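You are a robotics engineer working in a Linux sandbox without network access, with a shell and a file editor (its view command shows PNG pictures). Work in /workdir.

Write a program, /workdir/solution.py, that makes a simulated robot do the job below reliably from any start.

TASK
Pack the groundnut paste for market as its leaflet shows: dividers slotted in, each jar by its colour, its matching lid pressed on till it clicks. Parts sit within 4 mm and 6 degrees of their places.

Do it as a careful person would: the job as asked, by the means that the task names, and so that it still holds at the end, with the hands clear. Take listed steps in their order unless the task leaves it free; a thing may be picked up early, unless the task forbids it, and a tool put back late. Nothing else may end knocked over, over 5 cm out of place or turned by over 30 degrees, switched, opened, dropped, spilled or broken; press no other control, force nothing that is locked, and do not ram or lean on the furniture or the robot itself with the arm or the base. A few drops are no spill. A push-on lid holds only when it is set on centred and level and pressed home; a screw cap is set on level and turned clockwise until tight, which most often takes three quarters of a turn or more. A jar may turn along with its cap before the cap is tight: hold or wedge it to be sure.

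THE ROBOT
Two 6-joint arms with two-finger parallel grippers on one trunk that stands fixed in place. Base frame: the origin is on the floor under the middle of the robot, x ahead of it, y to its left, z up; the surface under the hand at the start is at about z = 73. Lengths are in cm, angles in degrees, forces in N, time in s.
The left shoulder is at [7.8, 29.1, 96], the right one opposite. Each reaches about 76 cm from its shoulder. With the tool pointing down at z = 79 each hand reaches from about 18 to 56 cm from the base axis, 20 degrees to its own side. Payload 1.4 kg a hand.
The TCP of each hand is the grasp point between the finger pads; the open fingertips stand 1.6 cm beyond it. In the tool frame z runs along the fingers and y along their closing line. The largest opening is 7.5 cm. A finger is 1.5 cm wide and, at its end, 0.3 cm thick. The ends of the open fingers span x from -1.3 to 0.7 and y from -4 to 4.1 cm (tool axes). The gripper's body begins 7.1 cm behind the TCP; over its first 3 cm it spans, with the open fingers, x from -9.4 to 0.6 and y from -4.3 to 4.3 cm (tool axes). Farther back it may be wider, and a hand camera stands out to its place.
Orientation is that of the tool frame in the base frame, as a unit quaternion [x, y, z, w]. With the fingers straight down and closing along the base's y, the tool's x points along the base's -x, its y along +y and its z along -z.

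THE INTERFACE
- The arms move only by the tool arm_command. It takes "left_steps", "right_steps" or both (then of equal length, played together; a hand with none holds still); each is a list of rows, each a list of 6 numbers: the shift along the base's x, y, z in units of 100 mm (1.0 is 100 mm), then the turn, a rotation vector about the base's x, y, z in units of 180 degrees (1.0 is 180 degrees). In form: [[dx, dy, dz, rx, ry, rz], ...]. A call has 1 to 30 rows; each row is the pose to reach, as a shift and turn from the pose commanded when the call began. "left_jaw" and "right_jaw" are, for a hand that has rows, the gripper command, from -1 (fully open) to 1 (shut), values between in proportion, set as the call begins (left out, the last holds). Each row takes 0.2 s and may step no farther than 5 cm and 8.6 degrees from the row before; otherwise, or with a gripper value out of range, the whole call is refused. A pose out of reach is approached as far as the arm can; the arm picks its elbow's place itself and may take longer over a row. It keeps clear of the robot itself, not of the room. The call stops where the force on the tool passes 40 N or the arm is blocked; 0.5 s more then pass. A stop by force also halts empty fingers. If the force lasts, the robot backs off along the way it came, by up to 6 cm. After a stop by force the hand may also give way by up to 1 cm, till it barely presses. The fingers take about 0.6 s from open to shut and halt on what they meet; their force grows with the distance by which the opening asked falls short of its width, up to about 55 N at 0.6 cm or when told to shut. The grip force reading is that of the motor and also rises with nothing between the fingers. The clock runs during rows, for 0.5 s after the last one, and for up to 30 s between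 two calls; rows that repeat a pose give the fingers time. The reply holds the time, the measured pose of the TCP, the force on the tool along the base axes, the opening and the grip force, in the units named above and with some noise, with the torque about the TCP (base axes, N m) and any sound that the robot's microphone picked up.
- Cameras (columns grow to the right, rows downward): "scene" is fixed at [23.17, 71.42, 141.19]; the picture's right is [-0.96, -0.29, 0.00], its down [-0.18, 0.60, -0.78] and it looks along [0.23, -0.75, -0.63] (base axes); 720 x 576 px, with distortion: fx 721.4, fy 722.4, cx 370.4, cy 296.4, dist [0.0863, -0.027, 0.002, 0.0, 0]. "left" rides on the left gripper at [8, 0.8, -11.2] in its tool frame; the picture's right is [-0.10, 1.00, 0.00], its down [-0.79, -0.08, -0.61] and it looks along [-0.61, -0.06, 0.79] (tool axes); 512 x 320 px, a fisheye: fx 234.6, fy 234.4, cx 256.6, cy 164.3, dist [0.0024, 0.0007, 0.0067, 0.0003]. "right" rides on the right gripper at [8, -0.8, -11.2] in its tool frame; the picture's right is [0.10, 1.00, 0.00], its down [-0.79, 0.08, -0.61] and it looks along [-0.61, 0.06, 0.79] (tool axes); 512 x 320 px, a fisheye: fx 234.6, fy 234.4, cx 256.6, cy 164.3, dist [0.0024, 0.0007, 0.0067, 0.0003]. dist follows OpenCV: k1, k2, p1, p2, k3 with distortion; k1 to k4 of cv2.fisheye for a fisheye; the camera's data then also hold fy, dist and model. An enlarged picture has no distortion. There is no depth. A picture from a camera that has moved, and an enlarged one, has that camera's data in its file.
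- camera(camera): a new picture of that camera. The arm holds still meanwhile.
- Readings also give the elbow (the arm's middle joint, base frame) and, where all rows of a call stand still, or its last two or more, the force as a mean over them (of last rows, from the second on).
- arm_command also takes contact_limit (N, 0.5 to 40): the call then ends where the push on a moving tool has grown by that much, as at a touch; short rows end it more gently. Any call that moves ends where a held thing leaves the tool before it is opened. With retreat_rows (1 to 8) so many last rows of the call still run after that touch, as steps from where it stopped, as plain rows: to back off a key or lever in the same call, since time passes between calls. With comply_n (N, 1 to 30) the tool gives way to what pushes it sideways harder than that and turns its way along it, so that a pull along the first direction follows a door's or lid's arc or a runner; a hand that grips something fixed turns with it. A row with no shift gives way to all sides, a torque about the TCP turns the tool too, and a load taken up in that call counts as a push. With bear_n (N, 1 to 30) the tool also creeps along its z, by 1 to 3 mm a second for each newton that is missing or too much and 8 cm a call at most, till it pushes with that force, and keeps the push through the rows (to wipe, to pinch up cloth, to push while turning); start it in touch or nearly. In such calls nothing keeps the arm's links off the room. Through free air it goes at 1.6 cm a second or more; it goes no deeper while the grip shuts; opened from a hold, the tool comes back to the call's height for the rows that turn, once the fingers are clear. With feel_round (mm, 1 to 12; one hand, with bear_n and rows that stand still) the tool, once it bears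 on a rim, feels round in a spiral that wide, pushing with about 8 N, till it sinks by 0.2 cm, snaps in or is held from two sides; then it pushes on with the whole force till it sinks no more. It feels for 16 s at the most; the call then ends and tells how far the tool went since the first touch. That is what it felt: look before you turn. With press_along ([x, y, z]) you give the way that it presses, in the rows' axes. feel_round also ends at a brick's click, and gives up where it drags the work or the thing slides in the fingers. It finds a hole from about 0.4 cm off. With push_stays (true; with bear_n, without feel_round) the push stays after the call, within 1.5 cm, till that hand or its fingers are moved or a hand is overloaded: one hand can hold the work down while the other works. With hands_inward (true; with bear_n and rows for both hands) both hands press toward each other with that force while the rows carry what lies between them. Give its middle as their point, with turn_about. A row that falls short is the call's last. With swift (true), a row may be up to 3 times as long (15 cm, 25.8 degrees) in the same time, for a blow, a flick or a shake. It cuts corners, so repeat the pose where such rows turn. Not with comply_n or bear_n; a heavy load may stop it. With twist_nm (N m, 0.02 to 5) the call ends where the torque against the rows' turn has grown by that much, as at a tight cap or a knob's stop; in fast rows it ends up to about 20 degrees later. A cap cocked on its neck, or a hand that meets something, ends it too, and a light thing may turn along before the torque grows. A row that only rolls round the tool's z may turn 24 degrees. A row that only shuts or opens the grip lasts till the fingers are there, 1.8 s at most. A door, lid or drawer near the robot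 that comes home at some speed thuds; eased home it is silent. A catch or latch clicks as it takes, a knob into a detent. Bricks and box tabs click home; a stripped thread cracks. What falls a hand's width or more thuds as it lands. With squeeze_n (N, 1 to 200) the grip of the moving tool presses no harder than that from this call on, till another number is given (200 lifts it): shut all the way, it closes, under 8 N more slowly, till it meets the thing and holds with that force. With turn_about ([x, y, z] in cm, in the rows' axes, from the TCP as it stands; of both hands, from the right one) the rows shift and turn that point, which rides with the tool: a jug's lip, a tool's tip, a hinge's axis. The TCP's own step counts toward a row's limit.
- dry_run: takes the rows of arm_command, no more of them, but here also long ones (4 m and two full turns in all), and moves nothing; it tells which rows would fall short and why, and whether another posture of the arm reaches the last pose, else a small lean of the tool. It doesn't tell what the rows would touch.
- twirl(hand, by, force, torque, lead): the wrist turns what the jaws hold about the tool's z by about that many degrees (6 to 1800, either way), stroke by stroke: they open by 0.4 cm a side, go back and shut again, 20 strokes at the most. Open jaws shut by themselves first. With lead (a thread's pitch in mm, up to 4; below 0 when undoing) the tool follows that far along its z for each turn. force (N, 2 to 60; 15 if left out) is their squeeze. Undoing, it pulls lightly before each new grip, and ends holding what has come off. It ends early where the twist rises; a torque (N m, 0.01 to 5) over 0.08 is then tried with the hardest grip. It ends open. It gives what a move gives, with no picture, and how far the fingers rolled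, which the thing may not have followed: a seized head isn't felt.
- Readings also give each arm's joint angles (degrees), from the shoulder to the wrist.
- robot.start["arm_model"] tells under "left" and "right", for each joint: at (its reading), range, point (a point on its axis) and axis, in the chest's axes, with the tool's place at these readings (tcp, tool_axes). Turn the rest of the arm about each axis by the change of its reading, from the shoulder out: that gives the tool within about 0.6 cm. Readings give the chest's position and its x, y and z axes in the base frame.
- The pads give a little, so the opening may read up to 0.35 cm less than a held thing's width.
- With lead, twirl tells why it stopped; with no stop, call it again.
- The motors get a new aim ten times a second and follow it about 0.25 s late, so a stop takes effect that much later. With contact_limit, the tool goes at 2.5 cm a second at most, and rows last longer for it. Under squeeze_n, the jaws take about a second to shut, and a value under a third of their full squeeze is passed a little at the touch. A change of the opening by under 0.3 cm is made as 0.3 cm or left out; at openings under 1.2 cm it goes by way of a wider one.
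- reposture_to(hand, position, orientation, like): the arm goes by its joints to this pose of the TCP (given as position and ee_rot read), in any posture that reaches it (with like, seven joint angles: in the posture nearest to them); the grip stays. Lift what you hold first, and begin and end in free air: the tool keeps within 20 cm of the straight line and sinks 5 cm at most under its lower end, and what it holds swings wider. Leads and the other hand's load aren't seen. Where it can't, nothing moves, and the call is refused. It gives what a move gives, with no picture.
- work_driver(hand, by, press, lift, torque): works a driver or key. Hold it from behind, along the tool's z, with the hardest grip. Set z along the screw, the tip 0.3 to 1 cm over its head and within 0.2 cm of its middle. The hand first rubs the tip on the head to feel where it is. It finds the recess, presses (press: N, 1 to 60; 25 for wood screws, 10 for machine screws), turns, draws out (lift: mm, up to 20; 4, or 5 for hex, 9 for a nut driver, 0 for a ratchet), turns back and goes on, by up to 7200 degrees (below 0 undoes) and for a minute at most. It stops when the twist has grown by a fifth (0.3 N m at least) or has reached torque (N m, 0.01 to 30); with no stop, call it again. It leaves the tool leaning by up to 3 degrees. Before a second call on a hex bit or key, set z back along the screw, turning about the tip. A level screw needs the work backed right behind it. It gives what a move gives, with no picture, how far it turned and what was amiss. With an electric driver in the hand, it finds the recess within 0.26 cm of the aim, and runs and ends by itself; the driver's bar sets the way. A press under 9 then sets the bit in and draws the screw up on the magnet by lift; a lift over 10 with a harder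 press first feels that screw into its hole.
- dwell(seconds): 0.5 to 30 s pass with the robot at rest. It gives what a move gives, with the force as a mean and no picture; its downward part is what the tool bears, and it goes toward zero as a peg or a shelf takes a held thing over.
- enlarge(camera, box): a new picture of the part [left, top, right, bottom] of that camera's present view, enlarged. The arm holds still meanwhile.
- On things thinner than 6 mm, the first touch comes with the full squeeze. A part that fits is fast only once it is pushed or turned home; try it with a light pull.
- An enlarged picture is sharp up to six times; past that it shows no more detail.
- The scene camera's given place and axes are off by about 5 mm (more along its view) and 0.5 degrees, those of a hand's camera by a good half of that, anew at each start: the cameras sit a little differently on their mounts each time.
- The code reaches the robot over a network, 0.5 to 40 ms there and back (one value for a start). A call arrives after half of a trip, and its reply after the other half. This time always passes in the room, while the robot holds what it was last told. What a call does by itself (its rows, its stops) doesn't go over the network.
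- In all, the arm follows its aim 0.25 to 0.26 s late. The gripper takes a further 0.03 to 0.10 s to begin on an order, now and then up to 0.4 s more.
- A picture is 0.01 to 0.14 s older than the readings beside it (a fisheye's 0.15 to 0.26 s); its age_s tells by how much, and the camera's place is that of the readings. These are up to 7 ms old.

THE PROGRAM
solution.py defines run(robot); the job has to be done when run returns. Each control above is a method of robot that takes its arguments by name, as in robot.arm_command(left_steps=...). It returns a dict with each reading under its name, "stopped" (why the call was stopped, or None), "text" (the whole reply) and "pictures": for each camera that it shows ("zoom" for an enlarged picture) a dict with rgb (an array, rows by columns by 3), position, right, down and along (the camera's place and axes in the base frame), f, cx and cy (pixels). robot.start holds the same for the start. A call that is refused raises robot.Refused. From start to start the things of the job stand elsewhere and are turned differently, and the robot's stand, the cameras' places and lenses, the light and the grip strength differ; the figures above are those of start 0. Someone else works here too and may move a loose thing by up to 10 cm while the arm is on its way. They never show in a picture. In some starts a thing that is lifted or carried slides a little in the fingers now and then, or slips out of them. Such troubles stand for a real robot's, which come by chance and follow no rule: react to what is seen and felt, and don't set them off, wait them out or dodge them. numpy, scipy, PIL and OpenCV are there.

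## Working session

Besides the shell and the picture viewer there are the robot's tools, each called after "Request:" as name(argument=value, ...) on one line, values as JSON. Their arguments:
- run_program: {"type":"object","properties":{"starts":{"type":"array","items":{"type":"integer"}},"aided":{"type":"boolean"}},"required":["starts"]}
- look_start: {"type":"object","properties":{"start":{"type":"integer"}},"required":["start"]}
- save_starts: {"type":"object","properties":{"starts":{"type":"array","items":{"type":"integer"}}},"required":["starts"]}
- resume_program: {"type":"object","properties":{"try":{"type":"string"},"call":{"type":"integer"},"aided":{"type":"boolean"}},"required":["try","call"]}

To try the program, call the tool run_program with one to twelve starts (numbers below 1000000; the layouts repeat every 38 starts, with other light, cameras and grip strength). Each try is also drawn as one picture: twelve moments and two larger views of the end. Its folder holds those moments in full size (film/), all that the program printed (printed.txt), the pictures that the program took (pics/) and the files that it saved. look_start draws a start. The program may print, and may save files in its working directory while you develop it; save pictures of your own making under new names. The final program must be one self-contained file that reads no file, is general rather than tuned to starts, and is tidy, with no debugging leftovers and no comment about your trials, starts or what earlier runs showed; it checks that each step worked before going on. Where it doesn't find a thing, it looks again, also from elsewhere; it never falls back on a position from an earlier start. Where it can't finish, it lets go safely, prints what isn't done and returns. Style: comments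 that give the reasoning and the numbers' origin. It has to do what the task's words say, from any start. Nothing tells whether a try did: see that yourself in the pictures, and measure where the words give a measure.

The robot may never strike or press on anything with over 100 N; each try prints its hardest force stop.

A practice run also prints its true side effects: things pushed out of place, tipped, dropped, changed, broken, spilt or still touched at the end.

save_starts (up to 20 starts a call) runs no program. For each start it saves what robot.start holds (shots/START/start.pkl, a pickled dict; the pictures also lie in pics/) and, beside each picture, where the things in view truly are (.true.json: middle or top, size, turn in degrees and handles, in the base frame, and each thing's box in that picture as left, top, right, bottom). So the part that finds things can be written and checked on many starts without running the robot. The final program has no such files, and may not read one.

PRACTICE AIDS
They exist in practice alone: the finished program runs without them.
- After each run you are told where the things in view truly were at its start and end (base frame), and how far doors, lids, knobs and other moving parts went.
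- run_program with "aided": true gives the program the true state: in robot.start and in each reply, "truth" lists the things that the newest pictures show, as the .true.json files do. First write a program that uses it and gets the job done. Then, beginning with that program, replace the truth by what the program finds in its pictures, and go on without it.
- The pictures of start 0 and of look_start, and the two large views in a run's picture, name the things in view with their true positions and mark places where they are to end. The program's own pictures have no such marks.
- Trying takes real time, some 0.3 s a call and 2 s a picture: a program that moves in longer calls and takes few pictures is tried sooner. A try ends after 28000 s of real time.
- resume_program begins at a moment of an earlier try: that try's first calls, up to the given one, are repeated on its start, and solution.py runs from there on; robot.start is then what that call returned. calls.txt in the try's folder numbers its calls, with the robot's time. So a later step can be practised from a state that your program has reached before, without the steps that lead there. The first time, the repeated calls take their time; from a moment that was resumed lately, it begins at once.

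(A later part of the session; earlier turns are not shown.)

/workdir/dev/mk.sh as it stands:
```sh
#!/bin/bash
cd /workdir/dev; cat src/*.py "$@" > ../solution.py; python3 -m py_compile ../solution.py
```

```bash
cd /workdir/dev; cat src/85_fetch.py
```

```text
# ---------------------------------------------------------------------------
# Bringing near what stands too far
# ---------------------------------------------------------------------------

# The costs of holds that lean by about 37, 48 and 53 degrees. Beyond the first, the camera looks too flat
# to find a slot; beyond the second, to judge a grasp well; at the third it all but touches the table.
HARD_SLOT, HARD_TAKE, FLAT_TAKE = 2.2, 6.0, 8.0
NO_HOLD = 20.0
# Nothing may end over 5 cm from where it stood.
MOST_SHIFT = 4.2
# Where the crate's walls are whole, between the slots.
WALLS = ([flat(x, s * (CRATE_Y - WIDTH["wall"] / 2), 0) for x in (-CELL_X, 0, CELL_X) for s in (-1, 1)]
         + [flat(s * (CRATE_X - WIDTH["wall"] / 2), y, 0, 90) for y in (-CELL_Y, CELL_Y) for s in (-1, 1)])


def effort(bench, thing, T, opening, keys=None):
    return min((hold.cost for hold in best_holds(bench, thing, T, opening, keys).values()), default=NO_HOLD)


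def slot_effort(bench, T):
    """The cost of the hardest divider still to go in, were the crate at T."""
    costs, held = [], {arm.held: arm.hold for arm in bench.arms}
    for kind, _, seats in STEPS[:2]:
        for divider, seat in zip(bench.loose(kind), bench.open_seats(kind, seats)):
            # The crate must not bar the way to the rack either, even if the map is 1 cm off.
            with bench.imagine(bench.crate, shifted(T, unit((divider.T - T)[:3, 3]))):
                keys = best_holds(bench, divider, divider.T, TAKE[kind])
            with bench.imagine(bench.crate, T):
                keys = [held[divider].key] if divider in held else best_holds(bench, divider, divider.T, TAKE[kind], keys)
                costs.append(effort(bench, divider, T @ seat, LEAVE[kind], keys))
    return max(costs)


def later_effort(bench, thing, T):
    """The cost of taking a jar or lid at T once the other jars are all in the crate."""
    with bench.only([other for other in bench.things if other.kind != "jar"] + [Thing("load", bench.crate.T)]):
        return effort(bench, thing, T, FULL_OPENING)


def footprint(thing):
    """Points that cover a thing's foot, 1 cm up."""
    x, y, _ = np.max([solid.corners for solid in thing.hull], axis=(0, 1))
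    return apply(thing.T, [JAR_R * toward(a) + UP for a in range(0, 360, 30)] if thing.kind in ROUND
                 else list(itertools.product(np.linspace(-x, x, 15), np.linspace(-y, y, 11), [1])))


def way_is_free(bench, thing, goal):
    """Whether a thing can slide there with all that stands in it. Jars and lids need 1 cm to spare, for the fingers."""
    family = bench.family(thing)
    foot = apply(inv(thing.T), np.vstack([footprint(member) for member in family]))
    swept = np.vstack([apply(between(thing.T, goal, t), foot) for t in np.linspace(0.3, 1, 8)])
    return all(distance(swept, [other]).min() > (1 if other.kind in ROUND else 0.3)
               for other in bench.things if other not in family)


def wall_hold(bench, goal):
    """The best hold of one of the crate's walls that also works at the goal: (wall, hold)."""
    ways, keys = [(np.inf, None, None)], [(arm, tilt, 0.0) for arm in bench.arms if not arm.held for tilt in TILTS]
    for place in WALLS:
        wall = Thing("wall", bench.crate.T @ place, carrier=bench.crate)
        takes = best_holds(bench, wall, wall.T, TAKE["wall"], keys)
        with bench.imagine(bench.crate, goal):
            leaves = best_holds(bench, wall, goal @ place, LEAVE["wall"], list(takes))
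        cost, first, second = cheapest(takes, leaves)
        if first and abs(wrap(first.heading - second.heading)) < 45:
            ways.append((cost, wall, first))
    return min(ways, key=lambda way: way[0])[1:]


def crate_goals(bench):
    """Where the crate can slide to, turned by up to 24 degrees from how it stood at first: (cost, goal)."""
    for length, angle, yaw in itertools.product((1.5, 3, MOST_SHIFT), range(90, 271, 20), range(-24, 25, 8)):
        goal = shifted(bench.home, length * toward(angle)) @ flat(0, 0, 0, yaw)
        shift, turning = gap(bench.crate.T, goal)
        if (shift > 1 or turning > 4) and way_is_free(bench, bench.crate, goal):
            yield length / 20 + abs(yaw) / 60, goal


def slide(bench, handle, hold, goal):
    """Slides the crate by a wall, or the rack by a divider."""
    arm, carrier = hold.arm, handle.carrier
    note("PLAN", "shift " + carrier.kind, (goal - carrier.T)[:2, 3], np.array([wrap(yaw_of(goal) - yaw_of(carrier.T))]), hold.arm.name, hold.tilt)
    motion = goal @ inv(upright(carrier.T))
    grip(bench, handle, hold)
    try:
        handle.carrier = carrier
        carrier.fixes += 1
        arm.ease(motion @ arm.aim, pace=0.3, fade=8, free=False)
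    finally:
        bench.move(carrier, motion @ carrier.T)
        let_go(arm, LEAVE[handle.kind])


def shift_crate(bench, goals):
    """Slides the crate to the first of these goals that a hand can bring it to. Tells whether there was one."""
    for goal in goals:
        wall, hold = wall_hold(bench, goal)
        if hold:
            with bench.only(bench.things + [wall]):
                slide(bench, wall, hold, goal)
            bench.put_crate(goal)
            bench.loosen_crate(1.0, 4.0)
            bench.sight_crate(overhead(bench, hold.arm, bench.crate), hold.arm)
            note("DONE", gap(upright(bench.crate.T), goal))
            return True
    return False


def shift_rack(bench):
    """Slides the rack once, if it stands too close to the robot, or to a crate that has to come nearer.

    Tells whether it did.
    """
    rack, = bench.all("rack")
    dividers = bench.family(rack)[1:]
    if rack.fixes or not dividers:
        return False
    if rack.T[0, 3] < SLAB_X + 15:
        # The map may be 1.5 cm off.
        with bench.imagine(rack, shifted(rack.T, -1.5 * toward(0))):
            needed = any(effort(bench, divider, divider.T, TAKE[divider.kind]) == NO_HOLD for divider in dividers)
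        angles = 0, 20, -20
    else:
        # An open hand needs 4 cm beside a divider.
        needed = (distance(footprint(bench.crate), dividers).min() < MOST_SHIFT + 4
                  and slot_effort(bench, upright(bench.crate.T)) > HARD_SLOT)
        angles = 180, 160, 200, 140, 220
    if not needed:
        return False
    goals = [shifted(upright(rack.T), MOST_SHIFT * toward(angle)) for angle in angles]
    ways = [(divider, hold) for divider in dividers for hold in best_holds(bench, divider, divider.T, TAKE[divider.kind]).values()]
    if not ways:
        return False
    divider, hold = min(ways, key=lambda way: way[1].cost)
    slide(bench, divider, hold, next((goal for goal in goals if way_is_free(bench, rack, goal)), goals[0]))
    bench.sight([hold.arm.look()], rack, 0.6)
    note("DONE", rack.T[:2, 3])
    return True


def fetch_far_crate(bench):
    """A hand can lean along a divider only, which adds little reach across it. Tells whether the crate was moved."""
    now = slot_effort(bench, upright(bench.crate.T))
    if now < HARD_SLOT:
        return False
    ranked = sorted(((cost + slot_effort(bench, goal), goal) for cost, goal in crate_goals(bench)), key=lambda entry: entry[0])
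    note("hardest", now, [round(cost, 1) for cost, _ in ranked[:3]])
    return shift_crate(bench, [goal for cost, goal in ranked if cost < now - 0.5])


def crowding(bench, thing, tool):
    """The cost of how little room a shut hand has that presses on a thing."""
    points, radii = hand_points(0)
    placed = apply(tool, points)
    free = room(placed, radii, [other for other in bench.things if other is not thing])
    if free < 0.4:
        return np.inf
    # Lying so flat, the hand is lower than most of the neighbours' things.
    return 2 * max(0, 1.2 - free) + 3 * trespass(bench, placed, radii + 1, tool[1, 3]) + 1.5 * bench.failed(tool, points)


def touches(bench, thing, spot):
    """The ways to lay shut fingertips on this spot: (cost, arm and roll, tool pose).

    Rolled on its side the hand can lie much flatter, as its camera is then clear
    of the table; and a finger's flat end draws a thing along, where its corner slips.
    """
    ways = []
    for arm, roll, tilt, swing in itertools.product(bench.arms, (-87, 87), range(36, 73, 4), range(-48, 49, 8)):
        R = attitude(bearing(spot - shoulder(arm.side)) + swing, tilt) @ turn(2, roll)
        tool = pose(spot - R @ fingertip(R), R)
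        slack = arm.slack(tool)
        if slack > 0:
            ways.append((abs(tilt - 58) / 12 + abs(swing) / 60 + max(0, 10 - slack) / 6, (arm, roll), tool))
    ways = [(strain + crowding(bench, thing, tool), key, tool) for strain, key, tool in ways]
    return [way for way in ways if way[0] < np.inf]


def stroke(bench, thing, shift):
    """The best way to press on a jar or lid all along a shift: (cost, arm, first tool pose, last tool pose)."""
    top, best = upright(thing.T)[:3, 3] + thing.height * UP, (np.inf, None, None, None)
    # A jar is pressed on the side that trails, which keeps it from toppling. A lid is
    # low enough to be pressed short of its middle, but from 1 cm on it would tip.
    outward = unit((top - shoulder(nearest_arm(bench, thing).side)) * [1, 1, 0])
    for short, way in [(1.5, unit(shift))] if thing.kind == "jar" else [(short, outward) for short in (0, 0.5, 1.0)]:
        starts = touches(bench, thing, top - short * way)
        ends = touches(bench, thing, top - short * way + shift) if starts else []
        pairs = [(short + (cost + other_cost) / 2 + gap(first, last)[1] / 30, key[0], first, last)
                 for cost, key, first in starts for other_cost, other_key, last in ends if key == other_key]
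        for cost, arm, first, last in sorted(pairs, key=lambda pair: pair[0])[:20]:
            if cost < best[0]:
                cost += max(crowding(bench, thing, between(first, last, t)) for t in (0.2, 0.4, 0.6, 0.8))
                best = min(best, (cost, arm, first, last), key=lambda entry: entry[0])
        if best[0] < short + 2:
            break
    return best


def plan_drag(bench, thing):
    """How to drag a jar or lid to where it can be taken: (arm, first tool pose, last tool pose), or None."""
    ranked, best = [], (np.inf, None)
    for length, angle in itertools.product((4, 7, 10, 13), range(80, 281, 20)):
        goal = shifted(thing.T, length * toward(angle))
        if way_is_free(bench, thing, goal):
            cost = min(later_effort(bench, thing, goal), effort(bench, thing, goal, FULL_OPENING) + RELAY_COST)
            ranked.append((cost + length / 10, length * toward(angle)))
    for cost, shift in sorted(ranked, key=lambda entry: entry[0]):
        if cost > min(FLAT_TAKE + RELAY_COST, best[0] - 1):
            break
        strain, *way = stroke(bench, thing, shift)
        best = min(best, (cost + strain, way), key=lambda entry: entry[0])
    return best[1]


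def draw_along(bench, thing, arm, first, last):
    """Presses with 5 N and looks after each centimetre, as fingers that slid to a lid's edge would flip it."""
    tip = fingertip(first[:3, :3])
    # Without dither, which would let the fingers walk over it.
    arm.bear([(first, force) for force in np.linspace(0, 5, 6)], tip, swing=0)
    bench.sight([arm.look()], thing, 0.4, lean=2, lift=0.4)
    lead = thing.T[:3, 3] - apply(arm.tool, tip)
    for part in np.linspace(0, 1, 3 * round(gap(first, last)[0]) + 1)[1:].reshape(-1, 3):
        before = apply(arm.tool, tip)
        arm.bear([(between(first, last, t), 5) for t in part], tip, swing=0)
        thing.T = shifted(thing.T, apply(arm.tool, tip) - before)
        bench.sight([arm.look()], thing, 0.4, lean=3, lift=0.2)
        slip = norm((thing.T[:3, 3] - apply(arm.tool, tip) - lead)[:2])
        note("slip", round(slip, 2), round(tilt_of(thing.T), 1), apply(arm.tool, tip))
        if slip > 0.7 or tilt_of(thing.T) > 9:
            raise Trouble(f"the {thing} does not follow the fingers")


def drag(bench, thing, arm, first, last):
    """Shut fingertips reach 5 cm farther than a grasp, and draw along what they press on."""
    note("PLAN", "drag", thing.T[:2, 3], (last - first)[:2, 3], arm.name, round(180 - tilt_of(first)), round(180 - tilt_of(last)))
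    call_up(bench, arm)
    travel(arm, raised(first, 7), opening=FULL_OPENING)
    mapped = thing.T
    bench.sight([arm.look()], thing, 1.0)
    first, last = (shifted(tool, (thing.T - mapped)[:3, 3] * [1, 1, 0] - 0.3 * UP) for tool in (first, last))
    bench.failures.append(first)
    arm.jaws(0, rows=7, squeeze_n=20)
    arm.ease(raised(first, 1.5), fade=12)
    arm.ease(first, pace=0.15, fade=4, free=False)
    try:
        draw_along(bench, thing, arm, first, last)
        bench.failures.pop()
    finally:
        thing.T = upright(thing.T)
        arm.ease(raised(arm.tool, 7), fade=4, free=False)
        arm.jaws(FULL_OPENING)
    bench.sight([arm.look()], thing, 1.0)
    note("DONE", thing.T[:2, 3])


def put_aside(bench, arm):
    _, _, hold, spot = relay(bench, arm.held, {arm.hold.key: arm.hold})
    if not hold:
        raise Trouble(f"there is no room to put the {arm.held} down")
    set_down(bench, hold, spot)


def size_up(bench, jar):
    """From close above, makes sure how a jar has come to rest, and at which end its mouth is."""
    arm, T = nearest_arm(bench, jar), jar.T
    views, guesses = [overhead(bench, arm, jar, swing) for swing in (-35, 35)], []
    for kind, yaw in (("jar", 0), ("inverted", 0), ("fallen", 0), ("fallen", 180)):
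        start = T @ flat(0, 0, 0, yaw)
        fit, _ = best_fit(views, [(start, SHAPES[kind](jar.colour))], bench.bodies(jar), T[:3, 3] + JAR_R * UP,
                          [spread([0, 2, 8 * size], [size, size, 0.4]) for size in (0.8, 1.6)], 0.7)
        note(f"size {kind} {yaw}", fit)
        guesses.append((fit.score * min(1, fit.count / 50), kind, fit.motion @ start))
    score, kind, T = max(guesses, key=lambda guess: guess[0])
    if score < 0.3:
        raise Lost(jar)
    jar.become(kind, T)


def turn_over(bench, arm):
    """Sets the held jar down turned by a right angle: from its head to its side, or from its side to its bottom.

    The hand clears the table at leans from -45 to 53 degrees, so it may have to leave the jar
    leaning by up to 25 degrees. It then rocks into place, as it only topples from 42 on.
    """
    jar, turned = arm.held, arm.hold.tilt - np.sign(arm.hold.tilt) * 90
    after, key = Thing("jar" if jar.kind == "fallen" else "fallen", jar.T, jar.colour), (arm, np.clip(turned, -45, 53), 0.0)
    with bench.only([thing for thing in bench.things if thing is not jar]):
        ways = [(hold, spot) for spot in itertools.islice(free_spots(bench, jar), 14)
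                for hold in best_holds(bench, after, spot, FULL_OPENING, [key]).values()]
    if not ways:
        return put_aside(bench, arm)
    arm.hold, spot = min(ways, key=lambda way: way[0].cost)
    grips = [arm.grip @ LYING] if jar.kind == "fallen" else [
        arm.grip @ ON_ITS_HEAD @ flat(0, 0, 0, yaw) @ inv(LYING) for yaw in (0, 90, 180, 270)]
    arm.grip = max(grips, key=lambda grip: attitude(0, turned)[2] @ grip[:3, 2])
    jar.become(after.kind, arm.tool @ arm.grip)
    lean = arm.hold.tilt - turned
    note("turn over", jar, np.r_[arm.hold.heading, arm.hold.tilt, lean], spot[:2, 3])
    set_down(bench, arm.hold, raised(spot, JAR_R * sin(abs(lean))) @ pose(R=rotation(lean * toward(arm.hold.heading - 90))))


def set_right(bench, jar):
    """Does the next thing that an upset jar needs. One that can't be turned where it lies is first brought nearer."""
    size_up(bench, jar)
    if jar.kind == "jar":
        return
    takes = best_holds(bench, jar, jar.T, FULL_OPENING)
    if not takes:
        raise Lost(jar, f"the {jar} can't be taken where it lies")
    hold = easiest(takes)
    arm = hold.arm
    note("PLAN", "stand up " + jar.kind, jar.T[:3, 3], np.r_[yaw_of(jar.T), hold.heading, hold.along, hold.cost], hold.arm.name, hold.tilt)
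    grip(bench, jar, hold)
    arm.ease(raised(arm.tool, 3), fade=8)
    (turn_over if jar.kind == "inverted" or arm.hold.rights(jar.T) else put_aside)(bench, arm)


def carry_aside(bench, thing, hold):
    note("PLAN", "fetch", thing.T[:2, 3], np.r_[hold.cost], hold.arm.name, hold.tilt)
    take(bench, thing, hold)
    put_aside(bench, hold.arm)


def way_to_fetch(bench, thing, later):
    """A move that makes a thing easier to take than the cost `later`, as a function and its arguments; or None."""
    takes = best_holds(bench, thing, thing.T, FULL_OPENING)
    now = easiest(takes).cost if takes else NO_HOLD
    # A dragged jar may topple, so any hold at all is better for it.
    plan = (now > FLAT_TAKE if thing.kind == "lid" else not takes) and plan_drag(bench, thing)
    if plan:
        return drag, plan
    hold = now < later - 1 and relay(bench, thing, takes)[1]
    return (carry_aside, (hold,)) if hold else None


def ways_made(bench, thing):
    """Places for the crate that would let a hand by to a thing behind it, the farthest from that thing first."""
    def space(goal):
        return distance(thing.T[None, :3, 3] - 4 * toward(0) + UP, [Thing("crate", goal)])[0]

    for _, goal in sorted(crate_goals(bench), key=lambda entry: entry[0] - space(entry[1]))[:12]:
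        with bench.imagine(bench.crate, goal):
            works = way_to_fetch(bench, thing, NO_HOLD) or later_effort(bench, thing, thing.T) < NO_HOLD
        if works:
            yield goal


def fetch_far_thing(bench):
    """Brings near a jar or lid that is too far, or that the full crate would bar. Tells whether it moved anything."""
    barred = []
    for thing in [thing for thing in bench.things if thing.kind in ROUND and not thing.carrier]:
        later = later_effort(bench, thing, thing.T)
        way = later > HARD_TAKE and way_to_fetch(bench, thing, later)
        if way:
            way[0](bench, thing, *way[1])
            return True
        if later == NO_HOLD and distance(thing.T[None, :3, 3] + UP, [bench.crate])[0] < 14:
            barred.append(thing)
    return any(shift_crate(bench, ways_made(bench, thing)) for thing in barred)
```

```bash
cd /workdir/dev; cat src/70_survey.py; cat dbg.py
```

```text
# ---------------------------------------------------------------------------
# Getting about, and surveying the bench
# ---------------------------------------------------------------------------

# A lidded jar in the crate stands 7.5 cm high, and a plain move may sag by 1 cm.
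CRUISE = TABLE + 9.2
# Things of the neighbouring benches stand up to 21 cm high.
ALOFT = TABLE + 28
# High places to look from, each for either arm: how far before the crate, how far
# from it toward the arm's own side, and the lean.
LOOKOUTS = ((24, 12, -8), (4, 16, 8), (13, 3, 0))
MORE_LOOKOUTS = ((14, 24, 0), (24, 0, -15), (0, 5, 15))
# The same from where a lost thing was last seen.
NEAR_LOOKOUTS = ((8, 0, 0), (0, 9, 12), (0, -9, 12))
COLOURS = ("red", "yellow")


def lowest(arm, tool):
    """The height of the lowest point of a hand and its load; over the robot's slab the hand counts as lower."""
    points, radii = hand_points(arm.opening)
    x, _, z = apply(tool, points).T - radii
    low = (z - (x < SLAB_X + 1) * (SLAB_Z + 1 - CRUISE)).min()
    if arm.held:
        low = min(low, apply(tool @ arm.grip, arm.held.hull[0].corners)[:, 2].min())
    return low


def travel(arm, goal, **options):
    """Up, over everything in a straight line, and down to the goal."""
    start, poses = arm.aim, []
    joints = inverse(arm.side, start), inverse(arm.side, goal)
    for t in np.linspace(0, 1, 13):
        # The wrist turns as its joints would, so it never passes their limits.
        R = forward(arm.side, joints[0] + t * (joints[1] - joints[0]))[:3, :3]
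        T = pose(between(start, goal, t)[:3, 3], R)
        # Between a high and a low place, most of the way is gone high.
        T[2, 3] = min(start[2, 3] + 4 * t * max(0, goal[2, 3] - start[2, 3]),
                      max(start[2, 3], goal[2, 3]), goal[2, 3] + 4 * (1 - t) * max(0, start[2, 3] - goal[2, 3]))
        poses.append(raised(T, max(0, CRUISE - lowest(arm, T))))
    arm.glide(poses + [goal], **options)


def within_reach(arm, goal):
    """A pose to look from, drawn back toward the shoulder as far as the arm needs."""
    while arm.slack(goal) < 6 and norm((goal[:3, 3] - shoulder(arm.side))[:2]) > 35:
        goal = shifted(goal, unit((shoulder(arm.side) - goal[:3, 3]) * [1, 1, 0]))
    return goal


def park(arm):
    """To the side and high, out of the other arm's way and mostly out of the scene camera's."""
    goal = pose((26, 38 * arm.side, ALOFT), DOWN)
    if gap(arm.aim, goal)[0] > 3:
        travel(arm, goal)


def call_up(bench, arm):
    """Only one arm works at a time."""
    for other in bench.arms:
        if other is not arm:
            park(other)


def lookouts(bench, arms, spots, thing=None):
    """Views of the bench from one high place after another, round the crate or another thing."""
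    for arm, (x, y, tilt) in itertools.product(arms, spots):
        call_up(bench, arm)
        middle = (thing or bench.crate).T[:3, 3] if bench.crate else (50, 0)
        travel(arm, within_reach(arm, pose((max(21, middle[0] - x), middle[1] + y * arm.side, ALOFT), attitude(0, tilt))))
        yield arm.look(wide=True)


def search_views(bench, first):
    """Ever more views for a search: from this arm, the other, further places, and the scene camera."""
    arms = sorted(bench.arms, key=lambda arm: arm is not first)
    yield from lookouts(bench, arms, LOOKOUTS)
    yield from lookouts(bench, arms, MORE_LOOKOUTS)
    park(arms[1])
    yield View(bench.robot.camera(camera="scene")["pictures"]["scene"])


def aligned(bench, views):
    """An arm's errors change with its posture, so each view is turned until the crate shows where it is mapped."""
    for view in views:
        fit = Fit([view], [(thing.T, thing.solids) for thing in bench.family(bench.crate)], [], view.T[:3, 3], spread(2.0, 0.4))
        yield Overview(view.carried(fit.motion, []) if fit.score > 0.45 and fit.count > 100 else view)


def spot_crate(bench, views):
    """Finds the crate by pictures whose camera may yet be some degrees off."""
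    crate, best = bench.crate or Thing("crate", flat(0, 0, TABLE)), (0.55, None)
    packed = [thing for thing in bench.packed() if not thing.missing]
    for overview in map(Overview, views):
        for T in [crate.T] * (crate is bench.crate) + [T for _, T in overview.propose([crate] + packed)[:2]]:
            inside = [(T @ inv(crate.T) @ thing.T, thing.solids) for thing in packed]
            fit = Fit([overview.view], [(T, CRATE)] + inside, [], T[:3, 3] + RIM * UP, spread([2.0, 2.0, 3.0], 1.5))
            note("spot crate", fit)
            if fit.count > 100 and fit.score > best[0]:
                best = fit.score, fit.motion @ T
        if best[0] > 0.66:
            break
    if best[1] is None:
        raise Trouble("the crate is not to be seen")
    if not bench.crate:
        bench.crate = crate
        bench.things.append(crate)
    bench.put_crate(upright(best[1]))
    bench.loosen_crate(2.5, 4.0)


def overhead(bench, arm, thing, swing=0, tilt=10):
    """A picture from so close above a thing that the crate would just fit in."""
    call_up(bench, arm)
    middle = upright(thing.T)[:3, 3]
    heading = bearing(middle - shoulder(arm.side)) + swing
    goal = within_reach(arm, pose(middle + 15 * UP - (4 + tilt / 3) * toward(heading), attitude(heading, tilt)))
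    travel(arm, goal)
    arm.ease(goal, fade=10)
    return arm.look()


def nearest_arm(bench, thing):
    """The arm to look at a thing with; a hand that holds something can't let the other one by."""
    return min(bench.arms, key=lambda arm: (not arm.held, norm(thing.T[:3, 3] - shoulder(arm.side))))


def crate_views(bench):
    """Three views into the crate, each placed by the crate as it shows there."""
    arm, views, seen = nearest_arm(bench, bench.crate), [], []
    for swing in (-50, 0, 50):
        views.append(overhead(bench, arm, bench.crate, swing, 0))
        bench.sight_crate(views[-1], arm)
        seen.append(bench.crate.T)
    return [view.carried(T @ inv(bench.crate.T), []) for view, T in zip(views, seen)]


def inspect(bench, things):
    """Measures how these things stand in the crate."""
    views = crate_views(bench)
    for thing in things:
        if thing.kind in LENGTH:
            # Its slots let it do no more than stand too high, at one end or both.
            axes = np.kron(np.eye(2), thing.T[:3, :3])
            fit, _ = best_fit(views, [(thing.T, thing.solids)], bench.bodies(thing), thing.T[:3, 3],
                              [axes @ spread([0, 10 * lift, 0], [0.06, 0.06, lift]) for lift in (0.05, 0.3, 0.8)], 0.55)
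            note(str(thing), fit)
            if fit.score < 0.3:
                raise Lost(thing)
            thing.T = fit.motion @ thing.T
        elif thing.kind == "jar":
            bench.sight(views, thing, 0.2, lean=0.3, lift=0.05)
        elif thing.kind == "capped":
            # Only the lid's rim is sharp enough for this, and its height is known.
            place = bench.crate.T @ thing.seat
            fit = Fit(views, [(place, thing.solids[-1:])], bench.bodies(thing) + [(place, thing.solids[:-1])],
                      place[:3, 3], spread(0, [0.25, 0.25, 0.02]))
            note("lid of " + str(thing), fit)
            if fit.score < 0.2:
                raise Lost(thing)
            thing.T = fit.motion @ place
    note("inspect", bench)


def calibrate(bench, arm):
    """Looks at the crate from three sides, which tells the arm's joint offsets and its camera's mount."""
    for _ in range(3):
        views = [overhead(bench, arm, bench.crate, swing, tilt) for swing, tilt in ((0, 10), (-50, 25), (50, 5))]
        arm.find_mount(views)
        try:
            for view in views:
                bench.sight_crate(view, arm)
            note("calibrated", arm, bench)
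            return
        except Lost:
            spot_crate(bench, search_views(bench, arm))
    raise Lost(bench.crate)


def rack_load(rack):
    """The three dividers as they stand in a full rack."""
    return [Thing(kind, rack.T @ flat(0, y, RACK_FLOOR), carrier=rack)
            for kind, y in (("long", RACK_PITCH), ("short", 0), ("short", -RACK_PITCH))]


def sightings(bench, overview, family):
    """Where a view shows the first of these things, with the others in it: (evidence, pose)."""
    thing, found = family[0], []
    for likeness, T in overview.propose(family):
        foot = T[:3, 3] + 1.5 * UP
        sight_line = foot + np.outer(np.arange(12), unit(overview.view.T[:3, 3] - foot))
        if thing.kind == "leaflet":
            return [(likeness, T)]
        # What seems to stand in or behind another thing is its label, or a drawing on the leaflet.
        if distance(sight_line, bench.things).min() > 0.5:
            fit = Fit([overview.view], [(T @ inv(thing.T) @ member.T, member.solids) for member in family],
                      bench.bodies(), foot, spread([1, 1, 0 if thing.kind in ROUND else 3], 0.6))
            note("find " + str(thing), fit)
            T = flat(*(fit.motion @ T)[:2, 3], T[2, 3], yaw_of(fit.motion @ T))
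            # Chance likenesses score up to about 0.45, and true ones about 0.7.
            if fit.score > 0.42 and fit.count > 15 and all(gap(T, other)[0] > 4 for _, other in found):
                found.append((likeness * min(1, (fit.score - 0.4) / 0.25), T))
    return found


def locate(bench, models, count, known, more):
    """The `count` best attested places of things like these families, as (kind, pose).

    It takes all known views, and as many more as it needs.
    """
    def weight(place):
        # Chance likenesses rarely show twice; each place begins with an empty entry.
        lone, blanks = len(place) == 2 and bool(models[0][0].colour), sum(gap(T, place[0][2])[0] < 4 for T in bench.blanks)
        return sum(evidence ** 2 for evidence, _, _ in place) * 0.45 ** (lone + blanks)

    def near(T, places):
        return [place for place in places if norm((place[0][2] - T)[:2, 3]) < (4.5 if models[0][0].colour else 10)]

    places, chosen = [[] for _ in models], []
    for number, overview in enumerate(itertools.chain(known, more), 1):
        for family, own in zip(models, places):
            for evidence, T in sightings(bench, overview, family):
                if not near(T, own):
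                    own.append([(0, None, T)])
                place = near(T, own)[0]
                place.append((evidence, family[0].kind, T))
                place.sort(key=lambda sighting: -sighting[0])
        chosen = []
        for place in sorted(sum(places, []), key=weight, reverse=True):
            if not near(place[0][2], chosen):
                chosen.append(place)
        note("places", models[0][0], [(round(weight(p), 2), p[0][1][0] + str(len(p) - 1), p[0][2][:2, 3]) for p in chosen])
        if number >= len(known) and len(chosen) >= count and weight(chosen[count - 1]) > 0.5:
            break
    if len(chosen) < count:
        raise Trouble(f"a {models[0][0]} is not to be seen")
    return [place[0][1:] for place in chosen[:count]]


def survey(bench):
    """Makes the map: first the crate, by which the arms are calibrated, then all the rest."""
    right = bench.arms[1]
    at_start = [View(bench.robot.start["pictures"][name]) for name in ("left", "right", "scene")]
    spot_crate(bench, itertools.chain(at_start, search_views(bench, right)))
    known = []
    for arm in bench.arms[::-1]:
        calibrate(bench, arm)
        known += lookouts(bench, [arm], LOOKOUTS)
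    known = list(aligned(bench, known))

    def more(views=aligned(bench, lookouts(bench, bench.arms, MORE_LOOKOUTS))):
        for overview in views:
            known.append(overview)
            yield overview

    for kind, colour in [("leaflet", None), ("rack", None)] + list(itertools.product(("jar", "lid"), COLOURS)):
        model = Thing(kind, flat(0, 0, TABLE), colour)
        family = [model] + (rack_load(model) if kind == "rack" else [])
        # The leaflet's foot is too far for the hands' low cameras to place it well.
        views = ([Overview(at_start[-1])], itertools.chain(known, more())) if kind == "leaflet" else (list(known), more())
        for _, T in locate(bench, [family], 3 if kind in ROUND else 1, *views):
            thing = Thing(kind, T, colour)
            bench.things += [thing] + (rack_load(thing) if kind == "rack" else [])
    bench.home = upright(bench.crate.T)
    bench.zone = np.array([thing.T[:2, 3] for thing in bench.things if thing.kind != "leaflet"])
    note("map", bench)


def find_again(bench, thing):
    """A thing has been moved or dropped. Those like it can't be told from it, so all are sought."""
    arm = nearest_arm(bench, thing)
    if thing is bench.crate:
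        spot_crate(bench, search_views(bench, arm))
        bench.sight_crate(overhead(bench, arm, thing), arm)
        return
    if norm(thing.T[:2, 3] - bench.crate.T[:2, 3]) < CRATE_X and thing.carrier in (None, bench.crate):
        with contextlib.suppress(Lost):
            bench.sight(crate_views(bench), thing, 0.6, lean=3, lift=1.5)
            thing.carrier = bench.crate
            return
        thing.carrier = thing.seat = None
    thing = thing.carrier or thing
    if thing.kind in LENGTH:
        raise Trouble(f"the {thing} has fallen out of its slots")
    sought, models = bench.loose(thing.kind, thing.colour), [bench.family(thing)]
    if thing.kind in ("jar", *UPSET):
        # A dropped jar may stand on either end, or lie on the table or on the crate's rim.
        sought = [jar for kind in ("jar", *UPSET) for jar in bench.loose(kind, thing.colour)]
        models = [[Thing(kind, flat(0, 0, TABLE + z), thing.colour)]
                  for kind, z in (("jar", 0), ("inverted", 0), ("fallen", 0), ("fallen", RIM))]
    with bench.only([other for other in bench.things if other not in sought and other.carrier not in sought]):
        views = aligned(bench, itertools.chain(lookouts(bench, [arm], NEAR_LOOKOUTS, thing), search_views(bench, arm)))
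        places = locate(bench, models, len(sought), list(itertools.islice(views, len(NEAR_LOOKOUTS))), views)
    for other, (kind, T) in zip(sought, places):
        bench.move(other, T)
        other.become(kind, T)

# ---- development only
np.set_printoptions(precision=2,suppress=True,linewidth=200)
import pickle,sys,time,traceback,re
_N=[0];_LOG=[];_B=[];_OUT=open('log.txt','w');_T0=time.time()
def _overlay(view,bodies,others):
    im=np.clip(view.rgb[:,:,::-1],0,255).astype('uint8').copy()
    o=Outline(view,bodies,others)
    if len(o.points):
        px,n,l,_=o.linearise(np.eye(4),np.zeros(3))
        for p,nn,ll,c in zip(px,n,l,o.coloured):
            t=np.array([-nn[1],nn[0]])*min(ll*.15,2)
            cv2.line(im,tuple(((p-t)*16).astype(int)),tuple(((p+t)*16).astype(int)),(0,255,0) if c else (255,255,0),1,16,4)
    return im
def log(*a): print(*a,file=_OUT,flush=True)
_print=print
def print(*a,**k):
    _print(*a,**k)
    if 'file' not in k: _print('PRINT',*a,file=_OUT,flush=True)
def note(*a):
    if len(a)>1 and isinstance(a[1],Fit):
        f=a[1]
        if a[0].startswith('find'): return
        _N[0]+=1
        log(f'    [{_N[0]}] {a[0]} score {f.score:.2f} n {f.count} z {norm(f.z):.1f}',f.spread@f.z)
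        im=_overlay(f.views[-1],[(f.motion@T,s) for T,s in f.bodies],f.others)
        cv2.putText(im,f'{_N[0]} {a[0]} {f.score:.2f}',(3,14),0,.5,(0,255,0),1)
        cv2.imwrite(f'f{_N[0]:04d}.jpg',im,[1,80])
    elif a[0]=='calibrated': log('calibrated',a[1].name,a[1].offsets,a[2].state[12:],'mount',(inv(a[1].given_mount)@a[1].mount)[:3,3])
    elif a[0]=='map':
        log('map',' '.join(f'{t}({t.T[0,3]:.0f},{t.T[1,3]:.0f})' for t in a[1].things));snap(a[1])
    elif a[0]=='inspect':
        b=a[1];L=_truth();C=[flat(*t['centre'][:2],t['foot_top_z'][0],t['yaw']) for t in L if 'crate' in t['name']];o=''
        for t in b.packed():
            if t.kind in ROUND:
                o+=f" {t.kind[0]}{(misfit(t,b.crate.T@t.seat)[0]*10).round().astype(int)}"
                if C: o+=str(min((apply(inv(C[0]@t.seat),q['centre'])[:2]*10 for q in L if 'paste jar' in q['name']),key=norm).round().astype(int))
        log('INSPECT',re.sub(r'\[ ','[',re.sub(' +',' ',o)))
    elif a[0]=='places': _B[1:]=[a]
    elif a[0]=='trouble':
        tb=traceback.extract_tb(a[1].__traceback__);log('TROUBLE',a[1],[(x.name,x.lineno) for x in tb][-4:],'call',_B[0].robot.n)
    elif a[0]=='   misfit': log(' ',*a,_true_misfit(sys._getframe(1).f_locals['self']),_B[0].robot.n)
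    elif a[0]=='PLAN': log(*a,'call',_B[0].robot.n);snap(_B[0])
    else: log(' ',*a)
_locate=locate
def locate(*a):
    try: return _locate(*a)
    finally: log('  places',_B[-1][1],' '.join(f'{w:.1f}{n}({p[0]:.0f},{p[1]:.0f})' for w,n,p in _B[-1][2][:5]))
_play=Arm.play
def _p(self,path,opening=None,**o):
    try:_play(self,path,opening,**o)
    finally:
        r=self.reply;t=r['text']
        _LOG.append((self.side,self.rest.copy(),self.joints.copy(),r[self.name+'_wrist_force'],r[self.name+'_ft_torque'],r['clock'],len(path),bool(self.held)))
        snd=[l for l in t.split('\n') if 'heard' in l.lower()]
        if snd or r['stopped']: log('  SOUND/STOP',snd,r['stopped'],r['clock'],'call',self.robot.n)
Arm.play=_p
class Proxy:
    def __init__(s,r): s.r=r;s.n=0;s.start=r.start;s.Refused=r.Refused;s.truth=None
    def __getattr__(s,k):
        f=getattr(s.r,k)
        def g(**a):
            s.n+=1;r=f(**a);s.truth=r.get('truth') or s.truth;return r
        return g
_init=Bench.__init__
def _i(self,robot): _init(self,robot);_B[:1]=[self]
Bench.__init__=_i
def snap(b,prefix='s',**extra):
    T=b.things;ix=lambda t:None if t is None else T.index(t)
    seats=[s for st in STEPS for s in st[2]]
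    d=dict(n=b.robot.n,state=b.state,cov=b.cov,zone=b.zone,home=b.home,fixes=[t.fixes for t in T],things=[(t.kind,t.T,t.colour,ix(t.carrier),next((i for i,s in enumerate(seats) if s is t.seat),None)) for t in T],
      arms=[(a.rest,a.unsure,a.mount,a.given_mount,ix(a.held),a.grip,a.hold and (a.hold.kind,a.hold.tilt,a.hold.along,a.hold.heading)) for a in b.arms])
    pickle.dump(dict(d,**extra),open(f'{prefix}{b.robot.n}.pkl','wb'))
def unsnap(robot,path):
    d=pickle.load(open(path,'rb'));st=robot.start;seats=[s for x in STEPS for s in x[2]]
    pic=dict(position=(0,0,0),right=(1,0,0),down=(0,1,0),along=(0,0,1),f=1,cx=0,cy=0,rgb=np.zeros((4,4,3)))
    robot.start=dict(st,pictures=dict(left=pic,right=pic));b=Bench(robot);b.state[:]=d['state'];b.cov=d['cov'];b.zone=d['zone'];robot.n=d["n"]
    b.things=[Thing(k,T,c) for k,T,c,_,_ in d['things']];b.crate=b.all('crate')[0]
    b.home=d['home'][0] if isinstance(d['home'],list) else d['home']
    for t,n in zip(b.things,d.get('fixes',[])): t.fixes=n
    for t,(_,_,_,c,s) in zip(b.things,d['things']): t.carrier=None if c is None else b.things[c];t.seat=None if s is None else seats[s]
    for a,(a.rest,a.unsure,a.mount,a.given_mount,h,a.grip,ho) in zip(b.arms,d['arms']):
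        a.held=None if h is None else b.things[h];a.hold=ho and Hold(ho[0],(a,ho[1],ho[2]),ho[3])
    return b
def _truth():
    L=_B[0].robot.truth
    return (L['things'] if isinstance(L,dict) else L) or []
_look=Arm.look
def _l(self,wide=False):
    v=_look(self,wide);b=_B[0]
    if len(b.things)>10 and not wide:
        f=sys._getframe(1);snap(b,'L',arm=self.name,joints=v.joints,opening=self.opening,truth=_truth(),who=(f.f_code.co_name,f.f_back.f_code.co_name,f.f_back.f_back.f_code.co_name),pushed=f.f_locals.get('pushed'),N=_N[0])
    return v
Arm.look=_l
def _true_misfit(s):
    L=_truth();k=s.thing.kind
    C=[flat(*t['centre'][:2],t['foot_top_z'][0],t['yaw']) for t in L if 'crate' in t['name']]
    def near(kind,p): return min((t for t in L if kind in t['name'] and 'rack' not in t['name']),key=lambda t:norm(t['centre']-p),default=None)
    h=(3.1 if k=='capped' else s.thing.height/2);t=near('jar' if k=='capped' else k,apply(s.thing.T,h*UP))
    if not C or not t: return ''
    P=C[0]@s.seat
    if s.jar: P[:3,3]=near('jar',apply(s.jar.T,3.1*UP))['centre']+UP*(LID_SEAT-3.1)
    return f"TRUE {apply(inv(P),t['centre'])-h*UP} tilt {t['tilt']} dz {np.diff(t['foot_top_z'])[0]-2*h:.1f} EST {apply(inv(s.place)@s.thing.T,h*UP)-h*UP}"
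def judge(robot):
    if not robot.truth: return
    b=_B[0];a=b.arms[1]
    try: list(lookouts(b,[a],[(10,0,0)]))
    except Exception as e: log('judge',e)
    L=robot.truth;L=L['things'] if isinstance(L,dict) else L
    C=[flat(*t['centre'][:2],TABLE,t['yaw']) for t in L if 'crate' in t['name']]
    if not C: return log('JUDGE no crate')
    o='';n=0
    for t in L:
        k=[k for k in('long','short','lid','jar') if k in t['name']]
        if not k or 'rack' in t['name']: continue
        k=k[0];p=apply(inv(C[0]),t['centre'])-UP*{'jar':JAR_H,'lid':LID_H}.get(k,BOARD_H)/2
        e=min((p-s[:3,3] for st in STEPS if st[0]==k for s in st[2]),key=norm,default=np.ones(3)*9)
        if norm(e)<3: n+=1;o+=f' {k[0]}{norm(e[:2])*10:.0f}/{e[2]*10:.0f}'+('!' if norm(e)>.37 else '')
    log("JUDGE",n,o);park(a)
def guarded(f):
    def run(robot):
        robot=Proxy(robot)
        try: f(robot)
        except Exception as e:
            tb=traceback.extract_tb(e.__traceback__);print('FAILED',repr(e),[(x.name,x.lineno) for x in tb][-5:])
        judge(robot)
        pickle.dump(_LOG,open('log.pkl','wb'));log('END calls',robot.n,'clock',_LOG[-1][5] if _LOG else 0,'real',round(time.time()-_T0),'cpu',round(time.process_time()))
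    return run
run=guarded(run)
```

```bash
cd /workdir/dev; grep -E "PLAN|TROUBLE|DONE|slip|grip|END|SOUND" ../runs/054_start127/log.txt | cut -c1-200 | head -60; cat sm.py; cat dv.sh; cp -r src src_bak10; ./mk.sh dbg.py
```

```text
PLAN fetch [70.33  8.07] [6.12] left 49 call 207
TROUBLE the yellow jar needs another hold [('fetch_far_thing', 2495), ('carry_aside', 2460), ('take', 1790), ('grip', 1751)] call 211
PLAN fetch [70.59  7.55] [5.23] left 53 call 213
  grip 5.26
PLAN drag [70.2  -7.58] [-9.32 -3.39] right 56 52 call 234
  slip 0.04 0.7 [69.68 -8.28 74.48]
  slip 0.15 0.8 [68.53 -8.61 74.48]
  slip 0.25 0.8 [67.79 -8.83 74.47]
  slip 0.39 1.3 [66.65 -9.13 74.44]
  slip 0.44 1.2 [65.79 -9.36 74.46]
  slip 0.5 0.7 [64.89 -9.66 74.46]
  slip 0.58 0.9 [ 63.87 -10.06  74.44]
  slip 0.63 0.5 [ 63.   -10.35  74.43]
  slip 0.68 1.0 [ 61.94 -10.68  74.42]
  slip 0.76 1.2 [ 61.05 -10.95  74.43]
TROUBLE the red lid does not follow the fingers [('<lambda>', 2812), ('fetch_far_thing', 2495), ('drag', 2386), ('draw_along', 2370)] call 278
END calls 287 clock 548.0 real 429 cpu 18
import sys,glob,re
# compact summary of a batch
for d in sorted(glob.glob(f'/workdir/runs/{sys.argv[1]}_*'),key=lambda d:int(d.split('start')[1])):
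    L=open(d+'/log.txt').read().split('\n');o=[];n=0;F=''
    for l in L:
        if l.startswith('PLAN'):
            m=re.match(r'PLAN (.*?) \[.*\] \[.*\] (\w+) (-?\d+)',l);o.append(' '+''.join(w[0] for w in m[1].split())+':'+m[2][0].upper()+m[3] if m else ' '+l[5:40]);n=0;F=''
        elif 'misfit' in l: n+=1
        elif l.startswith('  press'): F=l.split()[1]
        elif 'DONE' in l: o.append(f'/{n}'+(f'F{F}' if F else ''))
        elif 'RELAY' in l: o.append('>relay')
        elif l.startswith(('TROUBLE','JUDGE','END')+(('INSPECT',) if len(sys.argv)>2 else ())) or 'Gave up' in l or 'Not fin' in l or 'FAILED' in l or ('STOP' in l and 'snap' not in l): o.append('\n    '+re.sub(r'; the comm.*one','',re.sub(r"[\[\]()',]",'',l.strip()) if 'INSP' not in l else l)[:200]+'\n   ')
    print(d.split('/')[-1],re.sub(r'\n\s*\n','\n',''.join(o)).rstrip())
#!/bin/bash
# compact log of a run: dv.sh RUN [from] [n]
sed -n "${2:-1},\$p" /workdir/runs/$1/log.txt | grep -v "crate[012] score" | awk '/\] held/{sub(/.*score /,""); printf "h%s ",$1; next} {print}' | sed 's/  */ /g; s/EST \[[^]]*\]//' | cut -c1-170 | head -${3:-80}
```

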